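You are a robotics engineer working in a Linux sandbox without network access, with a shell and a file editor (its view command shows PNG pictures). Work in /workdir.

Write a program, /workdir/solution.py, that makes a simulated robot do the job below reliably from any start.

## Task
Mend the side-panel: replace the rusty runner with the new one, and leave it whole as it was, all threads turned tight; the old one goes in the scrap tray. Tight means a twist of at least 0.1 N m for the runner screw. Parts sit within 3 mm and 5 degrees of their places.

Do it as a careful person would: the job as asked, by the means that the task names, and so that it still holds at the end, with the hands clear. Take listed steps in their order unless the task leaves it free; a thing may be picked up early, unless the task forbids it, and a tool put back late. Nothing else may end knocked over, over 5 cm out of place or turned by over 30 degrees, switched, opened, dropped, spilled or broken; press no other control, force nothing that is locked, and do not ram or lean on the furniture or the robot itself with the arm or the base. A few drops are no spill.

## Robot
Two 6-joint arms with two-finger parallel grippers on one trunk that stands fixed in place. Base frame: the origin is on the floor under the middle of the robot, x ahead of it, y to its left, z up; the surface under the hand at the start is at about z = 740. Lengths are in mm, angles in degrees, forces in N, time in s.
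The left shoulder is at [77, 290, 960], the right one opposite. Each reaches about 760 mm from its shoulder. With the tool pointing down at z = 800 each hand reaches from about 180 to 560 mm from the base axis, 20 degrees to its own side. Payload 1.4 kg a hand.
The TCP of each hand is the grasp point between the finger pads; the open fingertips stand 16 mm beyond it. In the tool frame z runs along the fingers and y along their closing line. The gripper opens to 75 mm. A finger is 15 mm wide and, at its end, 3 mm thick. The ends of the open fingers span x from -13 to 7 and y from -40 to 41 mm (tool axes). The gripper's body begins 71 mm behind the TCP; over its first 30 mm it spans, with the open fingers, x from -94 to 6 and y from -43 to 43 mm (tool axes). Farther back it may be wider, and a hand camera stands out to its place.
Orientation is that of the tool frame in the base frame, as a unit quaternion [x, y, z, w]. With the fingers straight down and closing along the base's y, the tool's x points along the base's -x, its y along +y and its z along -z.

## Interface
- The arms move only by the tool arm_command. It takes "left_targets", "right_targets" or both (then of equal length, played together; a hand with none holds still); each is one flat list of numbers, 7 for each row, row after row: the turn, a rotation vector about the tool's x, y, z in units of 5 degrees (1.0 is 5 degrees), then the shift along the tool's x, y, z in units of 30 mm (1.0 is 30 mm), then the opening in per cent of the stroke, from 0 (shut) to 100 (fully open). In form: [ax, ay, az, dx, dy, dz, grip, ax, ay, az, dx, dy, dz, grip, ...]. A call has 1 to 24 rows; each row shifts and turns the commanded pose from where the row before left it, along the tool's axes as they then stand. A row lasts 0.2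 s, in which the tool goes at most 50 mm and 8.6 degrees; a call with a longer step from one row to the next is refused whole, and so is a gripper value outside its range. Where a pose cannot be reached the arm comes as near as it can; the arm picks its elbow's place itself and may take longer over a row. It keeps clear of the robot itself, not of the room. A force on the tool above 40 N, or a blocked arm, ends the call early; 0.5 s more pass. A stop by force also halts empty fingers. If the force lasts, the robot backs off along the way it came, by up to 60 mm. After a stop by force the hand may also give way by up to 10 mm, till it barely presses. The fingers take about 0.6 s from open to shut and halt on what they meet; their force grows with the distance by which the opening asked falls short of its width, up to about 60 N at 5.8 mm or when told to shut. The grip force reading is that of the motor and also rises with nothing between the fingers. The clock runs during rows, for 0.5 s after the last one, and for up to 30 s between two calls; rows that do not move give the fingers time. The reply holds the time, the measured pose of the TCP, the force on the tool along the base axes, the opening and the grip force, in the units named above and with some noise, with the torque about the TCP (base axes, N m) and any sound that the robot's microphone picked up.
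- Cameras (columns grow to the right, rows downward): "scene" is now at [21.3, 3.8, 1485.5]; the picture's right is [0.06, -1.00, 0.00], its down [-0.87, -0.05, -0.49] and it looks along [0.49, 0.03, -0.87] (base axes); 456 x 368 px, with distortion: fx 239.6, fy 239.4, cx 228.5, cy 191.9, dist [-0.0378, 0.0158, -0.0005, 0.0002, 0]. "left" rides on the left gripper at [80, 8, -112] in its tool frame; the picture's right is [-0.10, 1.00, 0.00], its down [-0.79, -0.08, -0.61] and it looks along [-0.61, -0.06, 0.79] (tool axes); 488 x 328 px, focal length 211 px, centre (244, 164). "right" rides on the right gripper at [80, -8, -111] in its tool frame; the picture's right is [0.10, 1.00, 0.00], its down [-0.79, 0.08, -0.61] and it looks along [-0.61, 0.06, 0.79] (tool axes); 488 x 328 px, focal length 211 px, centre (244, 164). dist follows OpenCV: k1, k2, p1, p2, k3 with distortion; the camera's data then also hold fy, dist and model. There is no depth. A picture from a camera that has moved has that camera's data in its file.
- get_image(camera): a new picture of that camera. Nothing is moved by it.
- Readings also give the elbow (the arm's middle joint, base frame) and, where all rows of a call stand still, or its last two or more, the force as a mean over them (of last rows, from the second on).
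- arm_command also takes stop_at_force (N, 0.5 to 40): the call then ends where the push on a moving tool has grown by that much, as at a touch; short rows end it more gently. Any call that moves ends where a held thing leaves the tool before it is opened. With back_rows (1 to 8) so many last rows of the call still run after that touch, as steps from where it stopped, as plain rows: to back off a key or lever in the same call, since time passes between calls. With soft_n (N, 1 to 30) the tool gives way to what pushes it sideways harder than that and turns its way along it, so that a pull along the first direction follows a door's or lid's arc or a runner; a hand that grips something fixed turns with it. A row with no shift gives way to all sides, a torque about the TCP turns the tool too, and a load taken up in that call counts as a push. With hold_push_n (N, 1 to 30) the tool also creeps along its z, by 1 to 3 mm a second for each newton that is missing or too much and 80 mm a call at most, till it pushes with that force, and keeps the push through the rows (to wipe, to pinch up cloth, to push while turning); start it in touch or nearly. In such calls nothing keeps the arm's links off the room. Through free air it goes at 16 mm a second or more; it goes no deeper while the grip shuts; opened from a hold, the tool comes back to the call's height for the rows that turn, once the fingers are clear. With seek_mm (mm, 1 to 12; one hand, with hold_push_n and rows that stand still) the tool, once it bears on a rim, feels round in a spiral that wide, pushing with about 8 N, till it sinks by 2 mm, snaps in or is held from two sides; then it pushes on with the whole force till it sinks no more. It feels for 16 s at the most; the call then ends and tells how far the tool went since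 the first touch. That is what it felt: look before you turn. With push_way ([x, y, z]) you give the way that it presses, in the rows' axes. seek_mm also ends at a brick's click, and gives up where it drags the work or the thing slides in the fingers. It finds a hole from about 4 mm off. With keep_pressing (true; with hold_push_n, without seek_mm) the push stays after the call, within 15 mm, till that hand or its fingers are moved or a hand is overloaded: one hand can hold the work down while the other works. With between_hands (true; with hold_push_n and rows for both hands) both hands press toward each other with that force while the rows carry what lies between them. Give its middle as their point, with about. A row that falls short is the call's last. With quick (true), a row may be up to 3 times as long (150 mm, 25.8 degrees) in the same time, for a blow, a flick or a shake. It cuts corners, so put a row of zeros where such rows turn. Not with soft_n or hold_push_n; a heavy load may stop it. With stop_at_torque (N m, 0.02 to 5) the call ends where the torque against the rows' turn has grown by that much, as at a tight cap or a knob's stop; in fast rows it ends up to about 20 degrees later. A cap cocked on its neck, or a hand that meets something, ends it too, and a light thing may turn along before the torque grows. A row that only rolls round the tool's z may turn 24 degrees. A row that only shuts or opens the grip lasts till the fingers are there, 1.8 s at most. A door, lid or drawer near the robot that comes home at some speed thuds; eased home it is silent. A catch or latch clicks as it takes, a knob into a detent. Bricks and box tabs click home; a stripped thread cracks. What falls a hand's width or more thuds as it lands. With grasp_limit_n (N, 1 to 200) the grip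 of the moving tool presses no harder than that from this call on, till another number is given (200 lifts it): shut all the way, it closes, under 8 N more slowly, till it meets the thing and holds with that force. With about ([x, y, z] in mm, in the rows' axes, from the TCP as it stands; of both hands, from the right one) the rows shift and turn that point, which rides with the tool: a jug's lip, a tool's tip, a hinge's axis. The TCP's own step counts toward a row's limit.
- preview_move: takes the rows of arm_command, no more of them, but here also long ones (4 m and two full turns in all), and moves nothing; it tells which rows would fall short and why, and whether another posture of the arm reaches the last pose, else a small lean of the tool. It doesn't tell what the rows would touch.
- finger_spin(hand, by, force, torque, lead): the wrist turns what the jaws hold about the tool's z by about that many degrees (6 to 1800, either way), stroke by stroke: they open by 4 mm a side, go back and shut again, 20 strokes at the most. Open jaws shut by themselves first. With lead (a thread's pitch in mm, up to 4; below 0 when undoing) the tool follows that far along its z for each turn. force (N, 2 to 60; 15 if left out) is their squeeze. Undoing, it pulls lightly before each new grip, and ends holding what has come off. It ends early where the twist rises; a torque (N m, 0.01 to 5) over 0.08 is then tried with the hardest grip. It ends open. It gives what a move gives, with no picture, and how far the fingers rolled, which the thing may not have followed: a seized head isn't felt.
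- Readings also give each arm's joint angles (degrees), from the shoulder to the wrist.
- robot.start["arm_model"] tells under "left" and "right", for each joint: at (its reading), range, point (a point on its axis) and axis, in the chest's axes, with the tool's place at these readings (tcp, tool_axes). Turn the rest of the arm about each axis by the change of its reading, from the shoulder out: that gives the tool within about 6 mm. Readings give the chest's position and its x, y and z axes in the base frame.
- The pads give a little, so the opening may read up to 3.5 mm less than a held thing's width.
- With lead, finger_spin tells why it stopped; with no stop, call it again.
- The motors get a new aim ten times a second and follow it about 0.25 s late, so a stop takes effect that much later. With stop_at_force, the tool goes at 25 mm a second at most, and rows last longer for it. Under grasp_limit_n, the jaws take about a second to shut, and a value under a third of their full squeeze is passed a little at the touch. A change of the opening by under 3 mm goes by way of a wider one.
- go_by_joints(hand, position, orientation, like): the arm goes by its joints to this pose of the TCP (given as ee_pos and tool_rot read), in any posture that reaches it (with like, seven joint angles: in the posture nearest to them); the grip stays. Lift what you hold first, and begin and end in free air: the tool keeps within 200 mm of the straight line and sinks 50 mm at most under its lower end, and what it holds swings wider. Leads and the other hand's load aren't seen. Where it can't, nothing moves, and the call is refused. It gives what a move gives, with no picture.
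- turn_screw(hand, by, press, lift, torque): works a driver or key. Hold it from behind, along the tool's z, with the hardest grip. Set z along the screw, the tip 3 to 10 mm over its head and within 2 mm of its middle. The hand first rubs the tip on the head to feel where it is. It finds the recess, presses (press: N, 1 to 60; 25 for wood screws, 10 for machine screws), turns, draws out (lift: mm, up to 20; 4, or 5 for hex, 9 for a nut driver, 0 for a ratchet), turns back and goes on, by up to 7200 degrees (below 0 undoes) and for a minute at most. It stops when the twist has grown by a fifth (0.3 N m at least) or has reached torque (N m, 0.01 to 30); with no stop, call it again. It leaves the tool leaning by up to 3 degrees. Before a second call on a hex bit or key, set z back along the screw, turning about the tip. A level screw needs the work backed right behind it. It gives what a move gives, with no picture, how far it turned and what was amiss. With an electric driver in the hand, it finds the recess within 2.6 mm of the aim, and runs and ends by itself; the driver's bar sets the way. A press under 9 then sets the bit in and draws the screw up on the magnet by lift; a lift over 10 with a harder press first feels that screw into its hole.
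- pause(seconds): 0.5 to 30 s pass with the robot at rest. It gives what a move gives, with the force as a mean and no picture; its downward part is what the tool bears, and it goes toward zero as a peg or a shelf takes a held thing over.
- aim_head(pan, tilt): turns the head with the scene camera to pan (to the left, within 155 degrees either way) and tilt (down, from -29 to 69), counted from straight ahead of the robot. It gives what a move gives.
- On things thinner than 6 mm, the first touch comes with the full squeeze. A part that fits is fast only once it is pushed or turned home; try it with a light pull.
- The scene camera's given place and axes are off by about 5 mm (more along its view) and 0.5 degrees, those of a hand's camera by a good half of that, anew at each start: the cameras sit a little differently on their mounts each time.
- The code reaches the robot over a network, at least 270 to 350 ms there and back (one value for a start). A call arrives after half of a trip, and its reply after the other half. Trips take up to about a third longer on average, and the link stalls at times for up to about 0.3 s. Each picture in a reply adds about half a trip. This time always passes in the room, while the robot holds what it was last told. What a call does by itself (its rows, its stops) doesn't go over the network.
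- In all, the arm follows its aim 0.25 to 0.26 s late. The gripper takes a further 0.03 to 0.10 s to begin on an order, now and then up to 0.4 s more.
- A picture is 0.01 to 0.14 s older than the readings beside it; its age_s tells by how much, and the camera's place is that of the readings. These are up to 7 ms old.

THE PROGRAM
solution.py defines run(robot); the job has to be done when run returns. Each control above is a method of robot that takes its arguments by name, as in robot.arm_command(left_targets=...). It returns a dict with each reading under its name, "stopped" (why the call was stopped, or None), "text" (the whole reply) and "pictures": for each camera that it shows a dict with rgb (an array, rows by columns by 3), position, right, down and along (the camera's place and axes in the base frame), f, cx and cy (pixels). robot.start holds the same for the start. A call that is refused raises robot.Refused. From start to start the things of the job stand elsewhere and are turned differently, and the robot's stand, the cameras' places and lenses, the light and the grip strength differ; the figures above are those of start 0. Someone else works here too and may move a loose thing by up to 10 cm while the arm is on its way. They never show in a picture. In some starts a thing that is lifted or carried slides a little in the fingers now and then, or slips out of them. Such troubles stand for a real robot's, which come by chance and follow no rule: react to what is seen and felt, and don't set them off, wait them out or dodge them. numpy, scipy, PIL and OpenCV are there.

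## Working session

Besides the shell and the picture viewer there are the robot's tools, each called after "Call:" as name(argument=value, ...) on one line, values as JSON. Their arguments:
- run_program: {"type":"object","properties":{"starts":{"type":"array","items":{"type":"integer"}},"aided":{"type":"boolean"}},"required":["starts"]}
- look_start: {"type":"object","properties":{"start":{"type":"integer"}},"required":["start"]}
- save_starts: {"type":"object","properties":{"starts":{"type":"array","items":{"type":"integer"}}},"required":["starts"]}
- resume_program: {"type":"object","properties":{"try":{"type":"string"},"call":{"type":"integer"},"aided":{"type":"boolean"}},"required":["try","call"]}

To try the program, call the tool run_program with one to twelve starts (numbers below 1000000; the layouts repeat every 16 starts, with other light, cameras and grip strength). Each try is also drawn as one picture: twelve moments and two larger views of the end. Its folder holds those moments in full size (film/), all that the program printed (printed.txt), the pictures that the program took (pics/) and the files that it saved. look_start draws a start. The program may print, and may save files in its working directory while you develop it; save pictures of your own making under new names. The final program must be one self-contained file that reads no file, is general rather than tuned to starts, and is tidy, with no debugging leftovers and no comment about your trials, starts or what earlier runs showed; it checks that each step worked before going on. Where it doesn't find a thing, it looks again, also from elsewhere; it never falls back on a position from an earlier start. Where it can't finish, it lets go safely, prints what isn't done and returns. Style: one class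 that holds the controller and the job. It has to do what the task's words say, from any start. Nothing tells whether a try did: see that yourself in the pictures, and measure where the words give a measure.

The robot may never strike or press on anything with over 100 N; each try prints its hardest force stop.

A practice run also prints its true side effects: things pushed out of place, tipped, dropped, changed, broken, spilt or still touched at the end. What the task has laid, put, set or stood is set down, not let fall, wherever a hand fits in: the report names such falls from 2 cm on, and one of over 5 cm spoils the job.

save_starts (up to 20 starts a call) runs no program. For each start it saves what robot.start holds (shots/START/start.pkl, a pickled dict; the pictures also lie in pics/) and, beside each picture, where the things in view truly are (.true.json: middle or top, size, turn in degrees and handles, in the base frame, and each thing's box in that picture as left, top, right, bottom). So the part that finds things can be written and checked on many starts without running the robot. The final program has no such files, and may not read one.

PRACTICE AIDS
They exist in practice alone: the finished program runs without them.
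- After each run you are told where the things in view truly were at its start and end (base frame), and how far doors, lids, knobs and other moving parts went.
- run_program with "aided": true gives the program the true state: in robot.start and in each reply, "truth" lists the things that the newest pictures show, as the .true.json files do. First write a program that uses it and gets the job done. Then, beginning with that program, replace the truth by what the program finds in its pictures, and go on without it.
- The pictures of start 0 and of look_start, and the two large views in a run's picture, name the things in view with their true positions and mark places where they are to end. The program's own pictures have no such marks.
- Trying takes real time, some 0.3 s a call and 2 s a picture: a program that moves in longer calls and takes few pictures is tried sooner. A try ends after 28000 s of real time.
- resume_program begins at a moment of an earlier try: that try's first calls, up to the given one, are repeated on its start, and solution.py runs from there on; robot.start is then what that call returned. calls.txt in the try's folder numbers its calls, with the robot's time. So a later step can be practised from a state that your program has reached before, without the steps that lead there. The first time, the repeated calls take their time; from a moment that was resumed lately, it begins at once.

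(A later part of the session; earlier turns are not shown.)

```bash
cd /workdir; cat src/e_find.py src/f_screws.py
```

```text
    # ------------------------------------------------------------------ finding things

    def top_view(self, view, camera, height, yaw):
        """Cues from 0 to 1 on a level plane, in axes turned by yaw: rows run along x and columns along y."""
        pixels = self.project(view, inv(flat(0, 0, height, yaw)) @ camera, GRID)
        colour = np.log(np.float32(self.sample(view["rgb"], pixels)) + 25)
        table = np.median(colour[70:-70:3, 70:-70:3], axis=(0, 1))
        red, green, blue = np.moveaxis(colour - table, 2, 0)
        light = cv2.GaussianBlur((red + green + blue) / 3, (0, 0), 0.6)
        across, along = np.abs(np.gradient(light))
        edge = np.maximum(across - along, 0)
        cues = {"warm": (red - blue) / 0.4, "red": (2 * red - 3 * green + blue) / 0.5 - 0.4, "dark": -light / 0.6,
                "light": light / 0.3 - 1, "blue": (blue - red) / 0.5 - 1, "edge": edge / (edge + 0.04)}
        return {name: np.float32(np.clip(cue, 0, 1)) for name, cue in cues.items()}

    def on_grid(self, mask, places):
        return self.sample(np.float32(mask), (places[..., 1::-1] - GRID[0, 0, :2]) / 4 + 0.5)

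    def spot(self, view, camera, height, stencil, allowed, turn):
        """The level pose at which a stencil matches best, of those with their middle allowed, and its score."""
        axis, parts, best = np.arange(-248, 249, 4), [{} for _ in stencil], (None, -1)
        for kernels, terms in zip(parts, stencil):
            for cue, x0, x1, y0, y1, weight in terms:
                patch = np.outer((axis >= x0) & (axis <= x1), (axis >= y0) & (axis <= y1))
                kernels[cue] = kernels.get(cue, 0) + np.float32(patch * weight / patch.sum())
        for yaw in range(0, turn, 4):
            cues, places = self.top_view(view, camera, height, yaw), carry(flat(0, 0, 0, yaw), GRID)
            score = self.on_grid(allowed, places)
            for kernels in parts:
                score *= np.maximum(sum(cv2.filter2D(cues[cue], -1, kernel) for cue, kernel in kernels.items()), 0)
            at = np.unravel_index(score.argmax(), score.shape)
            if score[at] > best[1]:
                best = flat(*places[at], yaw), score[at]
        return best

    def table_top(self, view, camera):
        """The part of the grid that is near and on the table: the plain ground round the jig, with its gaps filled."""
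        cues = self.top_view(view, camera, 0, 0)
        labels = cv2.connectedComponents(np.uint8((cues["warm"] < 0.2) & (cues["dark"] < 0.6)), connectivity=4)[1]
        ground = labels == 1 + np.bincount(labels[115:-115, 90:-90].ravel())[1:].argmax()
        self.bare = np.float32(ground)
        table = cv2.fillConvexPoly(np.zeros(ground.shape, np.uint8), cv2.convexHull(cv2.findNonZero(np.uint8(ground))), 1)
        shoulders = carry(camera @ inv(view["given"]), [self.chain[hand]["point"][0] for hand in HANDS])
        near = np.linalg.norm(GRID[..., None, :2] - shoulders[:, :2], axis=3).min(2) < 720
        return (cv2.erode(table, np.ones((9, 9))) > 0) & near

    def scene(self, attempt=0):
        """A picture from the head with the arms out of the way; further attempts look from a little aside."""
        for hand in HANDS:
            self.park(hand)
        if attempt:
            pan, tilt = self.head
            self.call("aim_head", pan=pan + 12 * (-1) ** attempt, tilt=min(tilt, 64))
        return self.prepare(self.call("get_image", camera="scene")["pictures"]["scene"])

    def find_jig(self, view):
        """The scene camera's pose in the jig's frame, or None."""
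        camera = inv(flat(450, 0, TABLE_Z)) @ view["given"]
        pose, score = self.spot(view, camera, 20, JIG_STENCIL, np.linalg.norm(GRID, axis=2) < 350, 360)
        if score < 0.6:
            return None
        step, _, good, shown = self.fit(view, self.fixture(), inv(pose) @ camera, spread_of(6, 6, 3, 0.3, 0.3, 2))
        return nudge(step) @ inv(pose) @ camera if good > 0.4 * shown else None

    def survey(self):
        """Finds the jig, and the electric driver that stands tall beside it."""
        for attempt in range(3):
            view = self.scene(attempt)
            camera = self.find_jig(view)
            if camera is not None:
                jig = view["given"] @ inv(camera)
                self.state[:4] = jig[0, 3], jig[1, 3], 0, yaw_of(jig)
                self.from_base = inv(jig)
                driver, score = self.spot(view, camera, 172, DRIVER_STENCIL, self.table_top(view, camera), 1)
                self.driver = driver[:2, 3] if score > 0.2 else None
                return
        raise Failed("the panel's jig was not found")

    def find(self, name, height, stencil, within, turn, least):
        """The level pose of a loose thing within this distance of the jig, as the head sees it now."""
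        for attempt in range(3):
            view = self.scene(attempt)
            camera = self.from_base @ view["given"]
            allowed = self.table_top(view, camera) & (np.linalg.norm(GRID, axis=2) < within)
            pose, score = self.spot(view, camera, height, stencil, allowed, turn)
            self.say(name, score, apart(pose))
            if score > least:
                return pose
        raise Failed(f"the {name} was not found")

    def locate_runner(self, view, body, guess, spread):
        """As locate, and the runner's slots have to show dark where that pose has them."""
        pose = self.locate(view, body, guess, spread)
        if pose is None:
            self.say("no runner", self.fit_score)
            return None
        marks = carry(pose, [[(x, y, 1.3) for x in (0, -7, 7)] for y, _ in SLOTS])
        pixels = self.project(view, view["camera"], marks)
        light = self.sample(view["looks"], pixels)[self.in_sight(view, pixels[:, 0]), :, 0]
        darker = light[:, 1:].mean(1) - light[:, 0]
        self.say("runner", "%d/%d" % self.fit_score, darker, apart(inv(guess) @ pose))
        return pose if len(darker) and darker.mean() > 0.08 else None

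    # ------------------------------------------------------------------ screws

    def pinching(self, hand, hole, lean, turn=0, out=0.0):
        """The pose with the fingertips on the surface, either side of a hole."""
        return placed(pointing(self.bearing(hand, hole) + turn, lean), pinch_point(lean, out), hole)

    def plan_turning(self, hole):
        """The hand, its lean and the half stroke that turn the screw in a hole soonest."""
        for least, half, lean in product((8, 0), (100, 85, 70, 55, 40, 25), (14, 18, 23, 28)):
            margins = {hand: self.ease(hand, [self.pinching(hand, hole, lean, turn) for turn in (-half, 0, half)])
                       for hand in HANDS}
            if max(margins.values()) > least:
                return max(margins, key=margins.get), lean, half
        raise Failed("a screw is out of reach")

    def plan_carrying(self, holes):
        """The hand and the one lean with which it reaches all these holes; a held screw keeps its tilt."""
        plans = []
        for hand, lean in product(HANDS, range(14, 42, 3)):
            poses = [raised(self.pinching(hand, hole, lean), height) for hole in holes for height in (0, 45)]
            plans.append((min(self.ease(hand, poses), 14) - lean / 5, hand, lean))
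        return max(plans)[1:]

    def straddle(self, hand, pose, point, height=0):
        """Brings the open fingers down on either side of a screw, onto the surface or to a height over it."""
        if np.linalg.norm(apart(inv(pose) @ self.tool(hand))) > 25:
            self.go_over(hand, pose, 20)
        self.approach(hand, raised(pose, 22))
        self.look(hand)
        self.settle(hand, raised(pose, 13), point, 1.2)
        self.sink(hand, raised(pose, 13), 13 - height if height else 16)

    def has_screw(self, hand):
        return 8.2 < self.gap(hand) < 11.5

    def turn_screw(self, hole, way, turns):
        """Turns a screw with the fingertips, out (way 1) or in (-1), by so many turns; going in, till it resists."""
        hand, lean, half = self.plan_turning(hole)
        self.say("turning", hand, lean, half)
        turned, fix, ready, misses = 0.0, np.zeros(3), False, 0
        while misses < 6:
            out = self.screws[hole]
            point, first = pinch_point(lean, out), self.pinching(hand, hole, lean, -way * half, out)
            if not ready:
                self.straddle(hand, first, point)
            angle = min(2 * half, turns * 360 - turned + 15)
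            stroke = [raised(self.pinching(hand, hole, lean, way * (turn - half), out), -6)
                      for turn in np.linspace(0, angle, int(angle / 25) + 2)]
            before = self.tool(hand)
            watch = {"stop_at_torque": 0.2} if way < 0 else {}
            stopped = self.follow(hand, stroke[1:], 0, quick=True, **watch)
            done = wrap(way * yaw_of(self.tool(hand) @ inv(before)) - half) + half
            ready = self.has_screw(hand)
            if ready:
                turned += done
                self.screws[hole] = float(np.clip(out + way * done / 360, 0, TURNS))
            misses += not ready or done < 10
            self.say("stroke", round(turned), self.gap(hand), self.ft(hand)[0], self.screws_true(hole))
            if turned >= turns * 360 or (way < 0 and ready and stopped and (self.screws[hole] < 2 or done < 30)):
                self.squeeze(hand, 20)
                return
            back = stroke[:max(1, round(done / angle * (len(stroke) - 1)))][::-1]
            back = [flat(*fix * (k + 1) / len(back)) @ pose for k, pose in enumerate(back)]
            stopped = self.follow(hand, back, 20, quick=True)
            miss = carry(self.tool(hand), point) - hole
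            fix[:2] -= 0.3 * np.clip(miss[:2], -5, 5)
            along = miss @ flat(0, 0, 0, yaw_of(first))[:3, 0]
            ready = ready and not stopped and miss[2] < 1.2 + self.screws[hole] / 2 and abs(along) < 4.5
            self.say("   back", miss, round(along, 1), fix, ready)
        raise Failed("the fingers keep losing a screw's head")

    def nip(self, hole):
        """Turns a screw slowly inward; if it twice resists with more than the twist asked, gives it a last nip."""
        hand, lean, half = self.plan_turning(hole)

        def twist(angle, **watch):
            pose, middle = self.tool(hand), flat(*hole)
            turns = np.arange(5, angle + 1, 5)
            stopped = self.follow(hand, [middle @ flat(0, 0, -3, -turn) @ inv(middle) @ pose for turn in turns], **watch)
            self.say("  twist", yaw_of(self.tool(hand) @ inv(pose)), self.gap(hand), self.ft(hand)[1], self.screws_true(hole))
            return (stopped or self.now[hand + "_wrist_torque"][2] > 2 * TIGHT) and self.has_screw(hand)

        self.straddle(hand, self.pinching(hand, hole, lean, min(half, 50)), pinch_point(lean))
        self.squeeze(hand, 0)
        tight = twist(50, stop_at_torque=1.5 * TIGHT) and twist(30, stop_at_torque=1.5 * TIGHT)
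        if tight:
            twist(20)
        self.squeeze(hand, 20)
        return tight

    def tighten_screw(self, hole):
        for _ in range(6):
            self.turn_screw(hole, -1, self.screws[hole] + 0.7)
            if self.nip(hole):
                self.screws[hole] = 0.0
                return
        raise Failed("a screw does not come tight")

    def rehearse(self, hand, pose):
        """Tries with empty fingers how the arm comes to rest over a pose, so that a screw need not hang there long.

        Gives what is known of the arm in that posture, and how its lag changes when it rises.
        """
        self.go_over(hand, pose, 20)
        for height in (22, 14, 14):
            self.approach(hand, raised(pose, height))
            self.look(hand)
        known = self.state.copy(), self.spread.copy(), dict(self.seen_at), dict(self.rested), dict(self.lag)
        self.follow(hand, [raised(pose, height) for height in (24, 34, 44, 49)], lag=self.lag[hand])
        return known, self.trailing(hand) - self.lag[hand]

    def take_screw(self, hand, lean, hole, rising):
        """Draws a loose screw from its hole; gives the pose of its tip in the tool's frame, or None if it holds."""
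        for _ in range(3):
            self.straddle(hand, self.pinching(hand, hole, lean), pinch_point(lean), 0.3)
            self.squeeze(hand, 0)
            if self.has_screw(hand):
                break
            self.squeeze(hand, 20)
        else:
            raise Failed("a screw could not be gripped")
        self.look(hand)
        pose = self.tool(hand)
        self.say("pinch", carry(pose, pinch_point(lean)) - hole, self.gap(hand), self.ft(hand)[0], self.screws_true(hole), rising)
        for height in (7, 12, 17):
            self.follow(hand, [raised(pose, height - 4), raised(pose, height)], lag=self.lag[hand] + rising)
            self.say("pulled", (self.tool(hand) - pose)[:3, 3], self.gap(hand), self.ft(hand)[0], self.screws_true(hole))
            if self.force(hand)[2] < -3.6 and hole in PANEL_HOLES:
                self.follow(hand, [raised(pose, down) for down in np.arange(height, -4, -3)], lag=self.lag[hand])
                self.squeeze(hand, 20)
                return None
            if self.tool(hand)[2, 3] - pose[2, 3] > 3.5:
                break
        return inv(pose) @ flat(hole[0], hole[1], hole[2] + self.screws.pop(hole) - SHANK, self.bearing(hand, hole))

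    def put_screw(self, hand, tip, hole):
        """Feels the held screw into a hole and lets it go there; tells whether it stayed in the fingers till then."""
        pose, point = flat(*hole, self.bearing(hand, hole)) @ inv(tip), tip[:3, 3]
        self.approach(hand, raised(pose, 8), [self.lifted(hand, 64), raised(pose, 78 - hole[2] - 14)])
        surface, attempt = 0.4, 0
        for peck in range(20):
            angle, radius = 2.4 * attempt, 0.6 * np.sqrt(attempt)
            hover = flat(radius * np.cos(angle), radius * np.sin(angle), 7.6 + surface) @ pose
            if peck % 4 == 2:
                self.look(hand)
            for _ in range(2):
                miss = carry(self.tool(hand), point) - carry(hover, point)
                if self.has_screw(hand) and np.linalg.norm(miss * (1, 1, 0.2)) > 0.9:
                    self.approach(hand, hover)
            before = carry(self.tool(hand), point) - hole
            if not self.has_screw(hand) or self.sink(hand, hover, 17) or not self.has_screw(hand):
                return False
            depth = carry(self.tool(hand), point)[2] - hole[2]
            self.say("peck", attempt, before, carry(self.tool(hand), point) - hole, self.gap(hand), self.ft(hand)[0], self.screws_true(hole))
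            if depth < surface - 2.7:
                break
            attempt += 1
            if depth > surface + 1.8:       # the screw has slid down in the fingers
                surface, attempt = depth, 0
        else:
            raise Failed("a screw did not find its hole")
        self.follow(hand, [], 20)
        self.screws[hole] = TURNS if hole in PANEL_HOLES else PROUD
        self.follow(hand, [raised(self.tool(hand), height) for height in (10, 25)])
        self.say("let go", self.screws_true(hole), self.true("runner"))
        return True

    def move_screw(self, source, target):
        hand, lean = self.plan_carrying([source, target])
        self.say("move", hand, lean)
        for _ in range(7):
            known, rising = self.rehearse(hand, self.pinching(hand, target, lean))
            tip = self.take_screw(hand, lean, source, rising)
            if tip is None:
                self.turn_screw(source, 1, 1)
                continue
            self.state, self.spread, self.seen_at, self.rested, self.lag = known
            if self.put_screw(hand, tip, target):
                return
            raise Failed("a screw slipped out of the fingers")
        raise Failed("a screw does not come out")
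```

```bash
cd /workdir; cat src/g_runners.py src/h_job.py; cat dev/e15.py dev/e17.py dev/tail.py dev/mk.sh dev/rs.sh dev/vw.py dev/vutil.py
```

```text
    # ------------------------------------------------------------------ runners

    def plan_grip(self, pose, goals):
        """The hand, its pose in the runner's frame and the goal that suit best, of (cost, pose) goals."""
        plans = []
        for hand, way, offset, lean in product(HANDS, (-90, 90), (-45, -20, 0, 20, 45), (10, 18, 26, 34)):
            grip = placed(pointing(way, lean), CORNER, (0, offset, 0))
            margin = self.ease(hand, [raised(pose, height) @ grip for height in (0, 60)])
            if margin < -3:
                continue
            fingers = np.abs(carry(pose, [(x, offset + y, 0) for x in (-36, 36) for y in (-12, 12)]))
            free = np.maximum(fingers[:, 0] - 85, fingers[:, 1] - 172).min() if pose[2, 3] < 10 else 10
            for cost, goal in goals:
                least = min(margin, free, self.ease(hand, [raised(goal, height) @ grip for height in (0, 45)]))
                plans.append((min(least, 8) + 4 * min(least - 3, 0) - cost - abs(offset) / 20 - lean / 15, hand, grip, goal))
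        if not plans:
            raise Failed("a runner is out of reach")
        self.say("plan", max(plans, key=lambda plan: plan[0])[:2])
        return max(plans, key=lambda plan: plan[0])[1:]

    def sweep(self, hand, start, goal):
        """Tool poses that take the held runner level from one pose to another, clear of the driver."""
        grip, balls = inv(self.held[hand]), np.array([(0, y, 0, 25) for y in range(-110, 111, 55)])

        def azimuth(pose):
            bearing = self.bearing(hand, (pose @ grip)[:3, 3])
            return bearing + wrap(yaw_of(pose @ grip) + 180 - bearing)

        first = np.array([*start[:2, 3], yaw_of(start)])
        last = np.array([*goal[:2, 3], yaw_of(start) + azimuth(goal) - azimuth(start)])
        plans = []
        for share, turned, back in product((0.5, 0.1, 0.9), (0.5, 0.1, 0.9), (0, 50, 100)):
            via = first + (last - first) * (share, share, turned) - (back, 0, 0)
            way = [flat(x, y, CRUISE, yaw) for x, y, yaw in (*np.linspace(first, via, 4), *np.linspace(via, last, 4)[1:])]
            margin = min(self.ease(hand, [pose @ grip for pose in way]) + 15, *(self.room(pose, balls) for pose in way))
            plans.append((min(margin, 20) - back / 50 - abs(share - turned), way))
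        self.say("sweep", max(plans, key=lambda plan: plan[0])[0])
        return [pose @ grip for pose in max(plans, key=lambda plan: plan[0])[1]]

    def take_runner(self, hand, body, pose, grip):
        """Grips a runner across its walls, a little above its underside; tells where it lay, or None if it isn't there."""
        self.go_over(hand, pose @ grip, 64)
        pose = self.locate_runner(self.look(hand), body, pose, spread_of(6, 6, 1.5, 0.6, 0.6, 3))
        if pose is None:
            return None
        self.approach(hand, raised(pose @ grip, 24))
        pose = self.locate_runner(self.look(hand), body, pose, spread_of(2, 2, 1, 0.4, 0.4, 1))
        if pose is None:
            return None
        self.settle(hand, raised(pose @ grip, 19), CORNER, 1.5)
        self.sink(hand, raised(pose @ grip, 19), 14)
        self.say("landed", apart(inv(pose) @ self.tool(hand) @ inv(grip)), self.ft(hand)[0])
        self.follow(hand, [], 0, grasp_limit_n=200)
        self.say("gripped", self.gap(hand), apart(inv(pose) @ self.tool(hand) @ inv(grip)), self.ft(hand)[0])
        if not 38 < self.gap(hand) < 50:
            self.follow(hand, [self.lifted(hand)], 64)
            return None
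        self.held[hand], self.hidden = inv(self.tool(hand)) @ pose, []
        self.held[hand][1, 3] = 0
        self.follow(hand, [raised(self.tool(hand), height) for height in (6, 14, 24)])
        return pose

    def let_go(self, hand):
        self.follow(hand, [], 60, grasp_limit_n=200)
        del self.held[hand]
        self.follow(hand, [raised(self.tool(hand), height) for height in (8, 20, 40, 60)])

    def scrap_old_runner(self):
        seat = flat(*SEAT)
        tray = raised(self.find("scrap tray", 18, TRAY_STENCIL, 520, 180, 0.3), 4)
        hand, grip, goal = self.plan_grip(seat, [(0, tray), (0, tray @ flat(0, 0, 0, 180))])
        if self.take_runner(hand, RUSTY, seat, grip) is None:
            raise Failed("the rusty runner could not be gripped")
        self.on_panel = []
        self.look(hand)
        self.say("lifted", self.gap(hand), self.true("rusty runner"))
        self.travel(hand, self.sweep(hand, seat, goal))
        self.look(hand)
        view = self.prepare(self.call("get_image", camera="scene")["pictures"]["scene"])
        again = self.spot(view, self.from_base @ view["given"], 18, TRAY_STENCIL, np.linalg.norm(GRID - tray[:3, 3], axis=2) < 150, 180)
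        self.say("tray again", again[1], apart(again[0]), self.gap(hand), self.true("rusty runner"))
        pose = goal @ inv(self.held[hand])
        self.settle(hand, raised(pose, 32), carry(self.held[hand], [(0, -120, 0), (0, 120, 0)]), 3.5)
        self.sink(hand, raised(pose, 32), 37)
        self.say("in tray", apart(self.tool(hand) @ self.held[hand]), self.ft(hand)[0], self.true("rusty runner"))
        self.let_go(hand)
        self.look(hand)
        self.say("let go", self.true("rusty runner"), self.true("scrap tray"))

    @staticmethod
    def hole_miss(pose):
        """How far a runner's holes lie from the panel's, at the most."""
        return np.linalg.norm((carry(pose, [(0, y, 0) for y in SCREW_YS]) - PANEL_HOLES)[:, :2], axis=1).max()

    def runner_at(self, hand, guess):
        """Looks for the new runner where it should lie; gives its pose or None."""
        self.hidden = runner_solids(guess)
        body = NEW_ON_PANEL if guess[2, 3] > 10 else NEW_ON_TABLE
        return self.locate_runner(self.look(hand), body, guess, spread_of(3, 3, 1, 0.3, 0.3, 1.5))

    def ease_in(self, hand):
        """Works the held runner into its pocket: tilted, so that one edge drops in and slides to a corner."""
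        def holding(x, y, z, tilt):
            edge = frame(spin([0, tilt, 0]), SEAT + (x + 22.5, y, z))
            return edge @ flat(-22.5, 0) @ inv(self.held[hand])

        def slide(*step, **options):
            way = np.linspace(at, at + step, int(np.abs(step).max() / 4) + 3)[1:]
            self.follow(hand, [holding(*station) for station in way], lag=self.lag[hand], **options)
            at[:] += step
            at[2] += np.clip(0.8 * (self.force(hand)[2] - 3.5), -1.5, 3)
            self.say("  slid", at, apart(inv(flat(*SEAT)) @ self.tool(hand) @ self.held[hand]), self.ft(hand)[0], self.true("runner"))
            return (self.tool(hand) @ self.held[hand])[:2, 3] - SEAT[:2]

        def shove(way):
            place = slide(*11 * way, 0, 0)
            for _ in range(5):
                arrived = place @ way > -0.8
                place = slide(*4.5 * way, 0, 0)
                if arrived:
                    break

        at = np.array([-3.5, 3.5, 9, 4])
        self.settle(hand, holding(*at), carry(self.held[hand], [(0, -120, 0), (0, 120, 0)]), 1.5, 3)
        slide(0, 0, -14, 0, grasp_limit_n=18)
        shove(np.array([0, -1]))
        at[1] = max(at[1], -9)
        shove(np.array([1, 0]))
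        slide(0, 0, -2, -6)
        slide(-at[0], -at[1], 0, 2)
        slide(0, 0, 3, 0)

    def lay_runner(self, hand, goal, seating):
        """Sets the held new runner down, in the pocket or at a lay-by."""
        body = NEW_ON_PANEL if goal[2, 3] else NEW_ON_TABLE
        self.approach(hand, raised(goal, 18) @ inv(self.held[hand]))
        seen = self.locate_runner(self.look(hand), body, self.tool(hand) @ self.held[hand], spread_of(1, 4, 1, 1, 0.3, 0.5))
        if seen is not None:
            self.held[hand] = inv(self.tool(hand)) @ seen
        if seating:
            self.ease_in(hand)
        else:
            self.approach(hand, raised(goal, 9) @ inv(self.held[hand]))
            self.sink(hand, raised(goal, 9) @ inv(self.held[hand]), 14, grasp_limit_n=18)
        self.let_go(hand)

    def lay_bys(self):
        """Places, each with a cost, at which to change grip: askew on the panel, or on the bare table before it."""
        askew = [(15 + abs(y) / 20, flat(-40, y, RIM, yaw)) for yaw in (-20, 20) for y in (-40, 0, 40)]
        before = [flat(-145, y, 0, yaw) for yaw in (-8, 8) for y in (-240, -180, -120, -40, 40)]
        footprint = np.dstack([*np.mgrid[-32:33:8, -136:137:8], np.zeros((9, 35))])
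        return askew + [(20, pose) for pose in before if self.on_grid(self.bare, carry(pose, footprint)).mean() > 0.97]

    def seat_new_runner(self):
        """Lays the new runner over the panel's holes, by way of a lay-by where one grip can't turn it so far."""
        seat, pose = flat(*SEAT), None
        for _ in range(7):
            if pose is None:
                pose = self.find("new runner", 6, RUNNER_STENCIL, 430, 360, 0.15)
                if abs(pose[0, 3]) < 85 and abs(pose[1, 3]) < 172:
                    pose = raised(self.find("new runner", 35, RUNNER_STENCIL, 200, 360, 0.1), RIM)
            hand, grip, goal = self.plan_grip(pose, [(0, seat)] + self.lay_bys())
            self.say("goal", apart(goal), apart(grip))
            pose = self.take_runner(hand, NEW_ON_TABLE if pose[2, 3] < 10 else NEW_ON_PANEL, pose, grip)
            if pose is None:
                continue
            self.travel(hand, self.sweep(hand, pose, goal))
            self.say("carried", self.gap(hand), self.true("runner"))
            self.lay_runner(hand, goal, goal is seat)
            pose = self.runner_at(hand, goal)
            self.say("lies", pose is not None and (apart(inv(seat) @ pose), self.hole_miss(pose)), self.true("runner"))
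            if goal is seat and pose is not None and self.hole_miss(pose) < 1.8:
                self.on_panel, self.hidden = runner_boxes(MIRROR, SEAT), []
                return
        raise Failed("the new runner is not in its pocket")

    # ------------------------------------------------------------------ the job

    def calibrate(self, hand):
        """Shows the jig to a hand's camera from several sides."""
        hole = max(PANEL_HOLES, key=lambda hole: self.ease(hand, [self.pinching(hand, hole, 20)]))
        self.go_over(hand, raised(self.pinching(hand, hole, 20), 110), 20)
        self.look(hand)
        for turn in (-45, 45):
            self.travel(hand, [raised(self.pinching(hand, hole, 25, turn), 55)])
            self.look(hand)

    def begin(self):
        for hand in HANDS:
            if not self.find_mount(hand, self.robot.start["pictures"][hand]):
                self.say("NO MOUNT", hand)
        self.survey()
        for hand in HANDS:
            self.calibrate(hand)
def steps(m):
    S=[m.begin]+[lambda h=h:m.turn_screw(h,1,6.35) for h in PANEL_HOLES]
    S+=[lambda a=a,b=b:m.move_screw(a,b) for a,b in zip(PANEL_HOLES,STAND_HOLES)]
    S+=[m.scrap_old_runner,m.seat_new_runner]
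    S+=[lambda k=k:m.move_screw(STAND_HOLES[k],PANEL_HOLES[k]) for k in(2,0,1)]
    S+=[lambda k=k:m.tighten_screw(PANEL_HOLES[k]) for k in(0,1,2)]
    return S+[lambda:[m.park(h) for h in HANDS]]
def job(m):
    m.stage=0
    #LOAD
    for f in steps(m)[m.stage:]:
        m.say('=== STAGE',m.stage); f(); m.stage+=1; m.keep()
def job(m):
    m.begin()
    rng=np.random.default_rng(int(m.now['left_ee_pos'][0]*10)); shots=[]
    def truths(): return [np.array(t['centre'])-[*m.p0,740] for t in m.now.get('truth') or [] if t['name']=='runner screw']
    def ground(p):
        B=np.array(jig_boxes()+m.on_panel); ok=(B[:,0]<=p[0])&(B[:,3]>=p[0])&(B[:,1]<=p[1])&(B[:,4]>=p[1])
        return B[ok,5].max() if ok.any() else -1.0
    def loose(near):
        T=[t for t in truths() if min([np.hypot(*(t-h)[:2]) for h in m.screws]+[99])>4 and np.hypot(*(t-near)[:2])<150]
        return min(T,key=lambda t:np.hypot(*(t-near)[:2])) if T else None
    def views(hand,p):
        "pictures of a fallen screw"
        m.follow(hand,[m.lifted(hand)],50); last=None; got=[]
        for k,(turn,h,back) in enumerate(((0,75,30),(-50,60,25),(50,60,25))):
            az=m.bearing(hand,p)+turn
            for lean in (0,7,14,22,30):
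                pose=flat(p[0],p[1],h,az)@placed(pointing(0,lean),CORNER,(back-lean*1.2,0,0))
                if m.ease(hand,[pose])>3: break
            else: continue
            m.travel(hand,[pose]); v=m.look(hand); t=loose(p)
            got.append(dict(rgb=v['rgb'],camera=v['camera'],f=v['f'],centre=v['centre'],mask=v['mask'],found=v['found'],lean=lean))
            if t is not None:
                p=last=t; info=[x for x in m.now['truth'] if x['name']=='runner screw' and np.allclose(np.array(x['centre'])-[*m.p0,740],t)][0]
        if last is not None: shots.append(dict(views=got,true=last,info=info,screws=dict(m.screws),hand=hand,n=m.n)); pickle.dump(shots,open('shots.pkl','wb')); m.say('SHOT',last,info['tilt'],info['yaw'])
        return last
    def spot():
        u=rng.random(); R=m.truth['runner']; rp=flat(R['centre'][0]-m.p0[0],R['centre'][1]-m.p0[1],0,R['yaw'])
        if u<.3: return np.array([rng.uniform(-45,45),225+rng.uniform(-6,6),STAND])
        if u<.5: return np.array([-25+rng.uniform(-4,4),rng.choice([-40,-30,40,55,70]),FLOOR])
        if u<.65: return carry(rp,(rng.uniform(-60,60),rng.uniform(-4,4),1))
        if u<.85: return np.array([rng.uniform(-60,60),rng.choice([188,192]),0]) if u<.75 else np.array([-110,rng.uniform(120,230),0])
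        return np.array([15,rng.uniform(-60,130),RIM]) if u<.93 else np.array([rng.uniform(-40,30),140,RIM])
    def drop(hand):
        for _ in range(20):
            p=spot(); pose=m.pinching(hand,p,18)
            if m.ease(hand,[pose,raised(pose,60)])>5: break
        h=rng.choice([12,18,25,35,50]); m.go_over(hand,pose); m.follow(hand,[raised(pose,max(h,0))]); m.say('DROP',p,h,m.gap(hand))
        m.squeeze(hand,20); return p
    for hole,stand in zip(PANEL_HOLES[::-1],STAND_HOLES[::-1]):
        if m.now['time_s']>760: break
        m.turn_screw(hole,1,6.35); m.keep()
        hand,lean=m.plan_carrying([hole,stand])
        try:
            for a,b in ((hole,stand),(stand,hole))[:2 if hole[1]>100 else 0]: m.move_screw(a,b)
            if m.take_screw(hand,lean,hole,0) is None: continue
            p=drop(hand)
        except Failed as e:
            m.say('FAILED',e); p=m.tool(hand)[:3,3]
        while m.now['time_s']<860:
            p=views(hand,p)
            if p is None: break
            ok=False
            for k in range(3):
                g=max(ground(p),p[2]-6); opts=[(m.ease(h,[m.pinching(h,p,l,t)]),h,l,t) for h in HANDS for l in (14,22) for t in ((0,-50,50)[k],)]
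                if abs(p[0]+25)<22 and abs(p[1])<125: opts=[(m.ease(h,[m.pinching(h,p,l,t)]),h,l,t) for h in HANDS for l in (14,22) for t in (-m.bearing(h,p)+(0,-25,25)[k],)]
                _,hand,l,t=max(opts); q=(p[0],p[1],g)
                m.go_over(hand,m.pinching(hand,q,l,t),24); m.approach(hand,raised(m.pinching(hand,q,l,t),22)); m.look(hand); m.approach(hand,raised(m.pinching(hand,q,l,t),14)); m.sink(hand,raised(m.pinching(hand,q,l,t),14),14)
                m.follow(hand,[],0); m.say('repick',m.gap(hand)); m.follow(hand,[raised(m.tool(hand),u) for u in (10,25,40)])
                if m.gap(hand)>3: ok=True; break
                m.follow(hand,[m.lifted(hand)],40); m.look(hand); t=loose(p)
                if t is not None: p=t
            if not ok: break
            p=drop(hand)
    for h in HANDS: m.park(h)

import pickle, time
np.set_printoptions(precision=2,suppress=True,linewidth=200)
class Dev(Mender):
    def __init__(s,robot):
        s.log=[('start',robot.start)]; s.out=open('out.txt','w'); s.n=0; s.truth={}; s.views=[]; s.t0=time.time()
        Mender.__init__(s,robot); s.note(robot.start); s.p0=s.truth.get('oak side-panel',{}).get('centre',[0,0])[:2]
    def note(s,r):
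        for t in r.get('truth') or []:
            if 'centre' in t:
                o=s.truth.get(t['name'])
                if o and 'screw' not in t['name'][-5:] and 'runner' not in t['name'] and np.abs(np.subtract(o['centre'],t['centre'])).max()>2: s.say('MOVED',t['name'],o['centre'],t['centre'])
                if o and t['name']=='runner' and not s.held and np.abs(np.subtract(o['centre'],t['centre'])).max()>8: s.say('MOVED',t['name'],o['centre'],t['centre'])
                s.truth[t['name']]=t
    def call(s,name,**k):
        s.n+=1; r=Mender.call(s,name,**k); s.log.append((name,r)); s.note(r)
        if r.get('stopped'): s.say('STOPPED',r['stopped'][:110])
        for l in r.get('text','').splitlines():
            if 'sound' in l.lower() or 'heard' in l.lower(): s.say('SOUND',l[:150])
        return r
    def say(s,*a): print(f"#{s.n} t={s.now['time_s']:.0f}",*a,file=s.out,flush=True)
    def take_in(s,h,*a,**k):
        v=Mender.take_in(s,h,*a,**k); s.views.append(dict(state=s.state.copy(),n=s.n,hand=h,camera=v['camera'],tool=s.tool(h),score=v['score'],rgb=v['rgb'],gap=s.gap(h)))
        if s.loud or not v['found'] or v['score'][2]: s.say('look',h[0],'%.0f/%d w%g'%v['score'],v['found'],v['step'].round(1))
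        return v
    loud=False
    def screws_true(s,near=None):
        T=[((np.array(t['centre'])-[*s.p0,740]).astype(int).tolist(),int(t['yaw']),t['tilt']) for t in s.now.get('truth') or [] if t['name']=='runner screw']
        return T if near is None else [t for t in T if np.hypot(t[0][0]-near[0],t[0][1]-near[1])<20]
    def true(s,name):
        t=[t for t in s.now.get('truth') or [] if t['name']==name and 'centre' in t]
        return t and ((np.array(t[0]['centre'])-[*s.p0,740]).astype(int).tolist(),int(t[0]['yaw']),t[0]['tilt'])
    def keep(s):
        "snapshot of the controller for a resumed run"
        pickle.dump({k:v for k,v in s.__dict__.items() if k not in('robot','log','out','views','now','t0')},open(f'keep{s.n}.pkl','wb')); s.say('KEEP')
    def load(s,f): s.__dict__.update(pickle.load(open('/workdir/runs/'+f,'rb')))
    def ft(s,h): return np.array(s.now[h+'_ft_force']),np.array(s.now[h+'_wrist_torque'])
def run(robot):
    m=Dev(robot)
    try: job(m)
    except Failed as e: print('FAILED',e); m.say('FAILED',e)
    finally: pickle.dump(m.log,open('log.pkl','wb')); pickle.dump(m.views,open('views.pkl','wb')); print('real s',round(time.time()-m.t0))
def setup(m):
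    m.state[:2]=m.truth['oak side-panel']['centre'][:2]
    for h in HANDS: m.find_mount(h,m.robot.start['pictures'][h]); m.take_in(h,m.robot.start['pictures'][h])
#!/bin/bash
cd /workdir; cat src/[a-x]_*.py dev/tail.py dev/$1.py > solution.py; python3 -c "import ast;ast.parse(open('/workdir/solution.py').read())"
#!/bin/bash
# rs.sh run/keepN.pkl [extra code]: dev build that resumes from a snapshot
cd /workdir; dev/mk.sh e15; python3 - "$1" "$2" <<'P'
import sys
s=open('/workdir/solution.py').read().replace('#LOAD',f"m.load('{sys.argv[1]}'); {sys.argv[2] or 'pass'}"); open('/workdir/solution.py','w').write(s)
P
import sys; sys.path.insert(0,'/workdir/dev')
from vutil import *
# vw.py run scale halfw halfh n1 n2 ... : crops about the fingertips of the views taken at these calls (a:b = range)
V=pickle.load(open(f'/workdir/runs/{sys.argv[1]}/views.pkl','rb')); k=float(sys.argv[2]); w,h=int(sys.argv[3]),int(sys.argv[4]); ims=[]
for a in sys.argv[5:]:
    lo,hi=(a.split(':')+[a])[:2]
    for v in V:
        if int(lo)<=v['n']<=int(hi):
            im=v['rgb'][max(0,136-h):136+h,max(0,244-w):244+w]; im=cv2.resize(im,None,fx=k,fy=k,interpolation=cv2.INTER_CUBIC)
            cv2.putText(im,f"{v['n']}{v['hand'][0]}",(3,14),0,.5,(0,255,0),1); ims.append(im)
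sheet(ims,'/workdir/view/a.png')
import numpy as np, cv2, json, pickle, glob
from PIL import Image
from scipy.spatial.transform import Rotation as Rot
np.set_printoptions(precision=2,suppress=True,linewidth=200)
def load(f):
    d=json.load(open(f[:-4]+'.json')); d['rgb']=np.array(Image.open(f).convert('RGB')); return d
def campose(d):
    R=np.array([d['right'],d['down'],d['along']],float).T; u,_,vt=np.linalg.svd(R)
    return np.array(d['position'],float),u@vt
def proj(d,P,pose=None):
    c,R=pose or campose(d); X=(np.asarray(P,float)-c)@R
    return X[...,:2]/X[...,2:]*d['f']+[d['cx'],d['cy']]
def sheet(ims,out,nc=None):
    w=max(i.shape[1] for i in ims);h=max(i.shape[0] for i in ims)
    nc=nc or max(1,min(len(ims),2000//w)); nr=-(-len(ims)//nc)
    W=np.zeros((h*nr,w*nc,3),np.uint8)
    for k,i in enumerate(ims):
        if i.ndim==2: i=np.dstack([i]*3)
        W[h*(k//nc):h*(k//nc)+i.shape[0],w*(k%nc):w*(k%nc)+i.shape[1]]=i
    Image.fromarray(W).save(out)
```

Call:
run_program(starts=[56,57,62,51], aided=true)

```text
start 56: the program ran to its end; ended at 894 s after 439 calls; force stops 0; side effects: none; picture: runs/023_start56/film.png
truly, at the start (base frame, mm): runner middle [303.0, -37.0, 746.0], turned 87.0 degrees; runner screw middle [415.0, 135.0, 765.0], turned -90.0 degrees; runner screw middle [415.0, 40.0, 765.0], turned -90.0 degrees; runner screw middle [415.0, -55.0, 765.0], turned -90.0 degrees; rusty runner middle [415.0, 30.0, 773.0], turned -90.0 degrees; scrap tray top [451.0, 409.0, 744.0], turned 19.0 degrees; scrap tray middle [451.0, 409.0, 754.0], turned 19.0 degrees; cross screwdriver middle [525.0, -336.0, 755.0], turned -17.0 degrees; oak side-panel middle [440.0, 30.0, 766.0], turned -90.0 degrees; electric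 cross screwdriver middle [664.0, -33.0, 899.0], turned -128.0 degrees; leaflet middle [759.0, 362.0, 873.0], turned -79.0 degrees
truly, at the end (base frame, mm): runner middle [305.0, -36.0, 746.0], turned 87.0 degrees; runner screw middle [447.0, 259.0, 764.0], turned -105.0 degrees; runner screw middle [415.0, -55.0, 765.0], turned -90.0 degrees; rusty runner middle [415.0, 30.0, 773.0], turned -90.0 degrees; scrap tray top [451.0, 409.0, 744.0], turned 19.0 degrees; scrap tray middle [451.0, 409.0, 754.0], turned 19.0 degrees; cross screwdriver middle [525.0, -336.0, 755.0], turned -17.0 degrees
truly, parts that move: way bar (green end pushed in: it drives in; red: o slides from -5 (shut) to 5 (open) mm: -5 at the start, -5 to -5 on the way, -5 at the end; electric cross screwdriver shaft turns from 0 (shut) to 360 (open) degrees: -0 at the start, -0 to -0 on the way, -0 at the end
real s 1295

start 57: the program ran to its end; ended at 867 s after 425 calls; force stops 0; side effects: none; picture: runs/023_start57/film.png
truly, at the start (base frame, mm): runner middle [467.0, -252.0, 746.0], turned -159.0 degrees; runner screw middle [415.0, 85.0, 765.0], turned -90.0 degrees; runner screw middle [415.0, -10.0, 765.0], turned -90.0 degrees; runner screw middle [415.0, -105.0, 765.0], turned -90.0 degrees; rusty runner middle [415.0, -20.0, 773.0], turned -90.0 degrees; scrap tray top [406.0, 292.0, 744.0], turned 4.0 degrees; oak side-panel middle [440.0, -20.0, 766.0], turned -90.0 degrees; electric cross screwdriver middle [592.0, -61.0, 899.0], turned -55.0 degrees; cross screwdriver middle [484.0, -363.0, 755.0], turned 6.0 degrees; tool block middle [591.0, -62.0, 775.0], turned -55.0 degrees; scrap tray middle [406.0, 292.0, 754.0], turned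 4.0 degrees
truly, at the end (base frame, mm): runner middle [467.0, -252.0, 746.0], turned -159.0 degrees; runner screw middle [401.0, 177.0, 744.0], turned -130.0 degrees; runner screw middle [415.0, -105.0, 765.0], turned -90.0 degrees; rusty runner middle [415.0, -20.0, 773.0], turned -90.0 degrees; scrap tray top [406.0, 292.0, 744.0], turned 4.0 degrees; scrap tray middle [406.0, 292.0, 754.0], turned 4.0 degrees; cross screwdriver middle [484.0, -363.0, 755.0], turned 6.0 degrees; left side arm middle [255.0, 791.0, 765.0], turned 156.0 degrees; right side arm middle [409.0, 792.0, 765.0], turned 28.0 degrees
truly, parts that move: way bar (green end pushed in: it drives in; red: o slides from -5 (shut) to 5 (open) mm: -5 at the start, -5 to -5 on the way, -5 at the end; electric cross screwdriver shaft turns from 0 (shut) to 360 (open) degrees: -0 at the start, -0 to -0 on the way, -0 at the end
real s 1261

start 62: the program ran to its end; ended at 720 s after 338 calls; force stops 0; side effects: none; picture: runs/023_start62/film.png
truly, at the start (base frame, mm): runner middle [611.0, -316.0, 746.0], turned 169.0 degrees; rusty runner middle [465.0, -70.0, 773.0], turned -90.0 degrees; scrap tray top [510.0, 277.0, 744.0], turned 1.0 degrees; oak side-panel middle [490.0, -70.0, 766.0], turned -90.0 degrees; scrap tray middle [510.0, 277.0, 754.0], turned 1.0 degrees; cross screwdriver middle [513.0, -445.0, 755.0], turned 0.0 degrees; electric cross screwdriver middle [662.0, -62.0, 899.0], turned -71.0 degrees; tool block middle [661.0, -63.0, 775.0], turned -71.0 degrees
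truly, at the end (base frame, mm): runner middle [611.0, -316.0, 746.0], turned 169.0 degrees; runner screw middle [465.0, -60.0, 771.0], turned -102.0 degrees; runner screw middle [465.0, -155.0, 771.0], turned -69.0 degrees; rusty runner middle [465.0, -70.0, 773.0], turned -90.0 degrees; scrap tray top [510.0, 277.0, 744.0], turned 1.0 degrees; cross screwdriver middle [513.0, -445.0, 755.0], turned 0.0 degrees; scrap tray middle [510.0, 277.0, 754.0], turned 1.0 degrees; left side arm middle [305.0, 741.0, 765.0], turned 156.0 degrees; right side arm middle [459.0, 742.0, 765.0], turned 28.0 degrees
truly, parts that move: way bar (green end pushed in: it drives in; red: o slides from -5 (shut) to 5 (open) mm: -5 at the start, -5 to -5 on the way, -5 at the end; electric cross screwdriver shaft turns from 0 (shut) to 360 (open) degrees: -0 at the start, -0 to -0 on the way, -0 at the end
real s 1130

start 51: the program ran to its end; ended at 525 s after 232 calls; force stops 0; side effects: none; picture: runs/023_start51/film.png
truly, at the start (base frame, mm): runner middle [425.0, -237.0, 746.0], turned 0.0 degrees; runner screw middle [415.0, 85.0, 765.0], turned -90.0 degrees; runner screw middle [415.0, -105.0, 765.0], turned -90.0 degrees; rusty runner middle [415.0, -20.0, 773.0], turned -90.0 degrees; scrap tray top [441.0, 330.0, 744.0], turned -7.0 degrees; oak side-panel middle [440.0, -20.0, 766.0], turned -90.0 degrees; electric cross screwdriver middle [625.0, -115.0, 899.0], turned -76.0 degrees; cross screwdriver middle [458.0, -381.0, 755.0], turned -2.0 degrees; tool block middle [624.0, -115.0, 775.0], turned -76.0 degrees; scrap tray middle [441.0, 330.0, 754.0], turned -7.0 degrees
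truly, at the end (base frame, mm): runner middle [425.0, -237.0, 746.0], turned 0.0 degrees; rusty runner middle [416.0, -20.0, 773.0], turned -90.0 degrees; scrap tray top [441.0, 330.0, 744.0], turned -7.0 degrees; cross screwdriver middle [458.0, -381.0, 755.0], turned -2.0 degrees
truly, parts that move: way bar (green end pushed in: it drives in; red: o slides from -5 (shut) to 5 (open) mm: -5 at the start, -5 to -5 on the way, -5 at the end; electric cross screwdriver shaft turns from 0 (shut) to 360 (open) degrees: -0 at the start, -0 to -0 on the way, -0 at the end
FAILED the fingers keep losing a screw's head
real s 783
```

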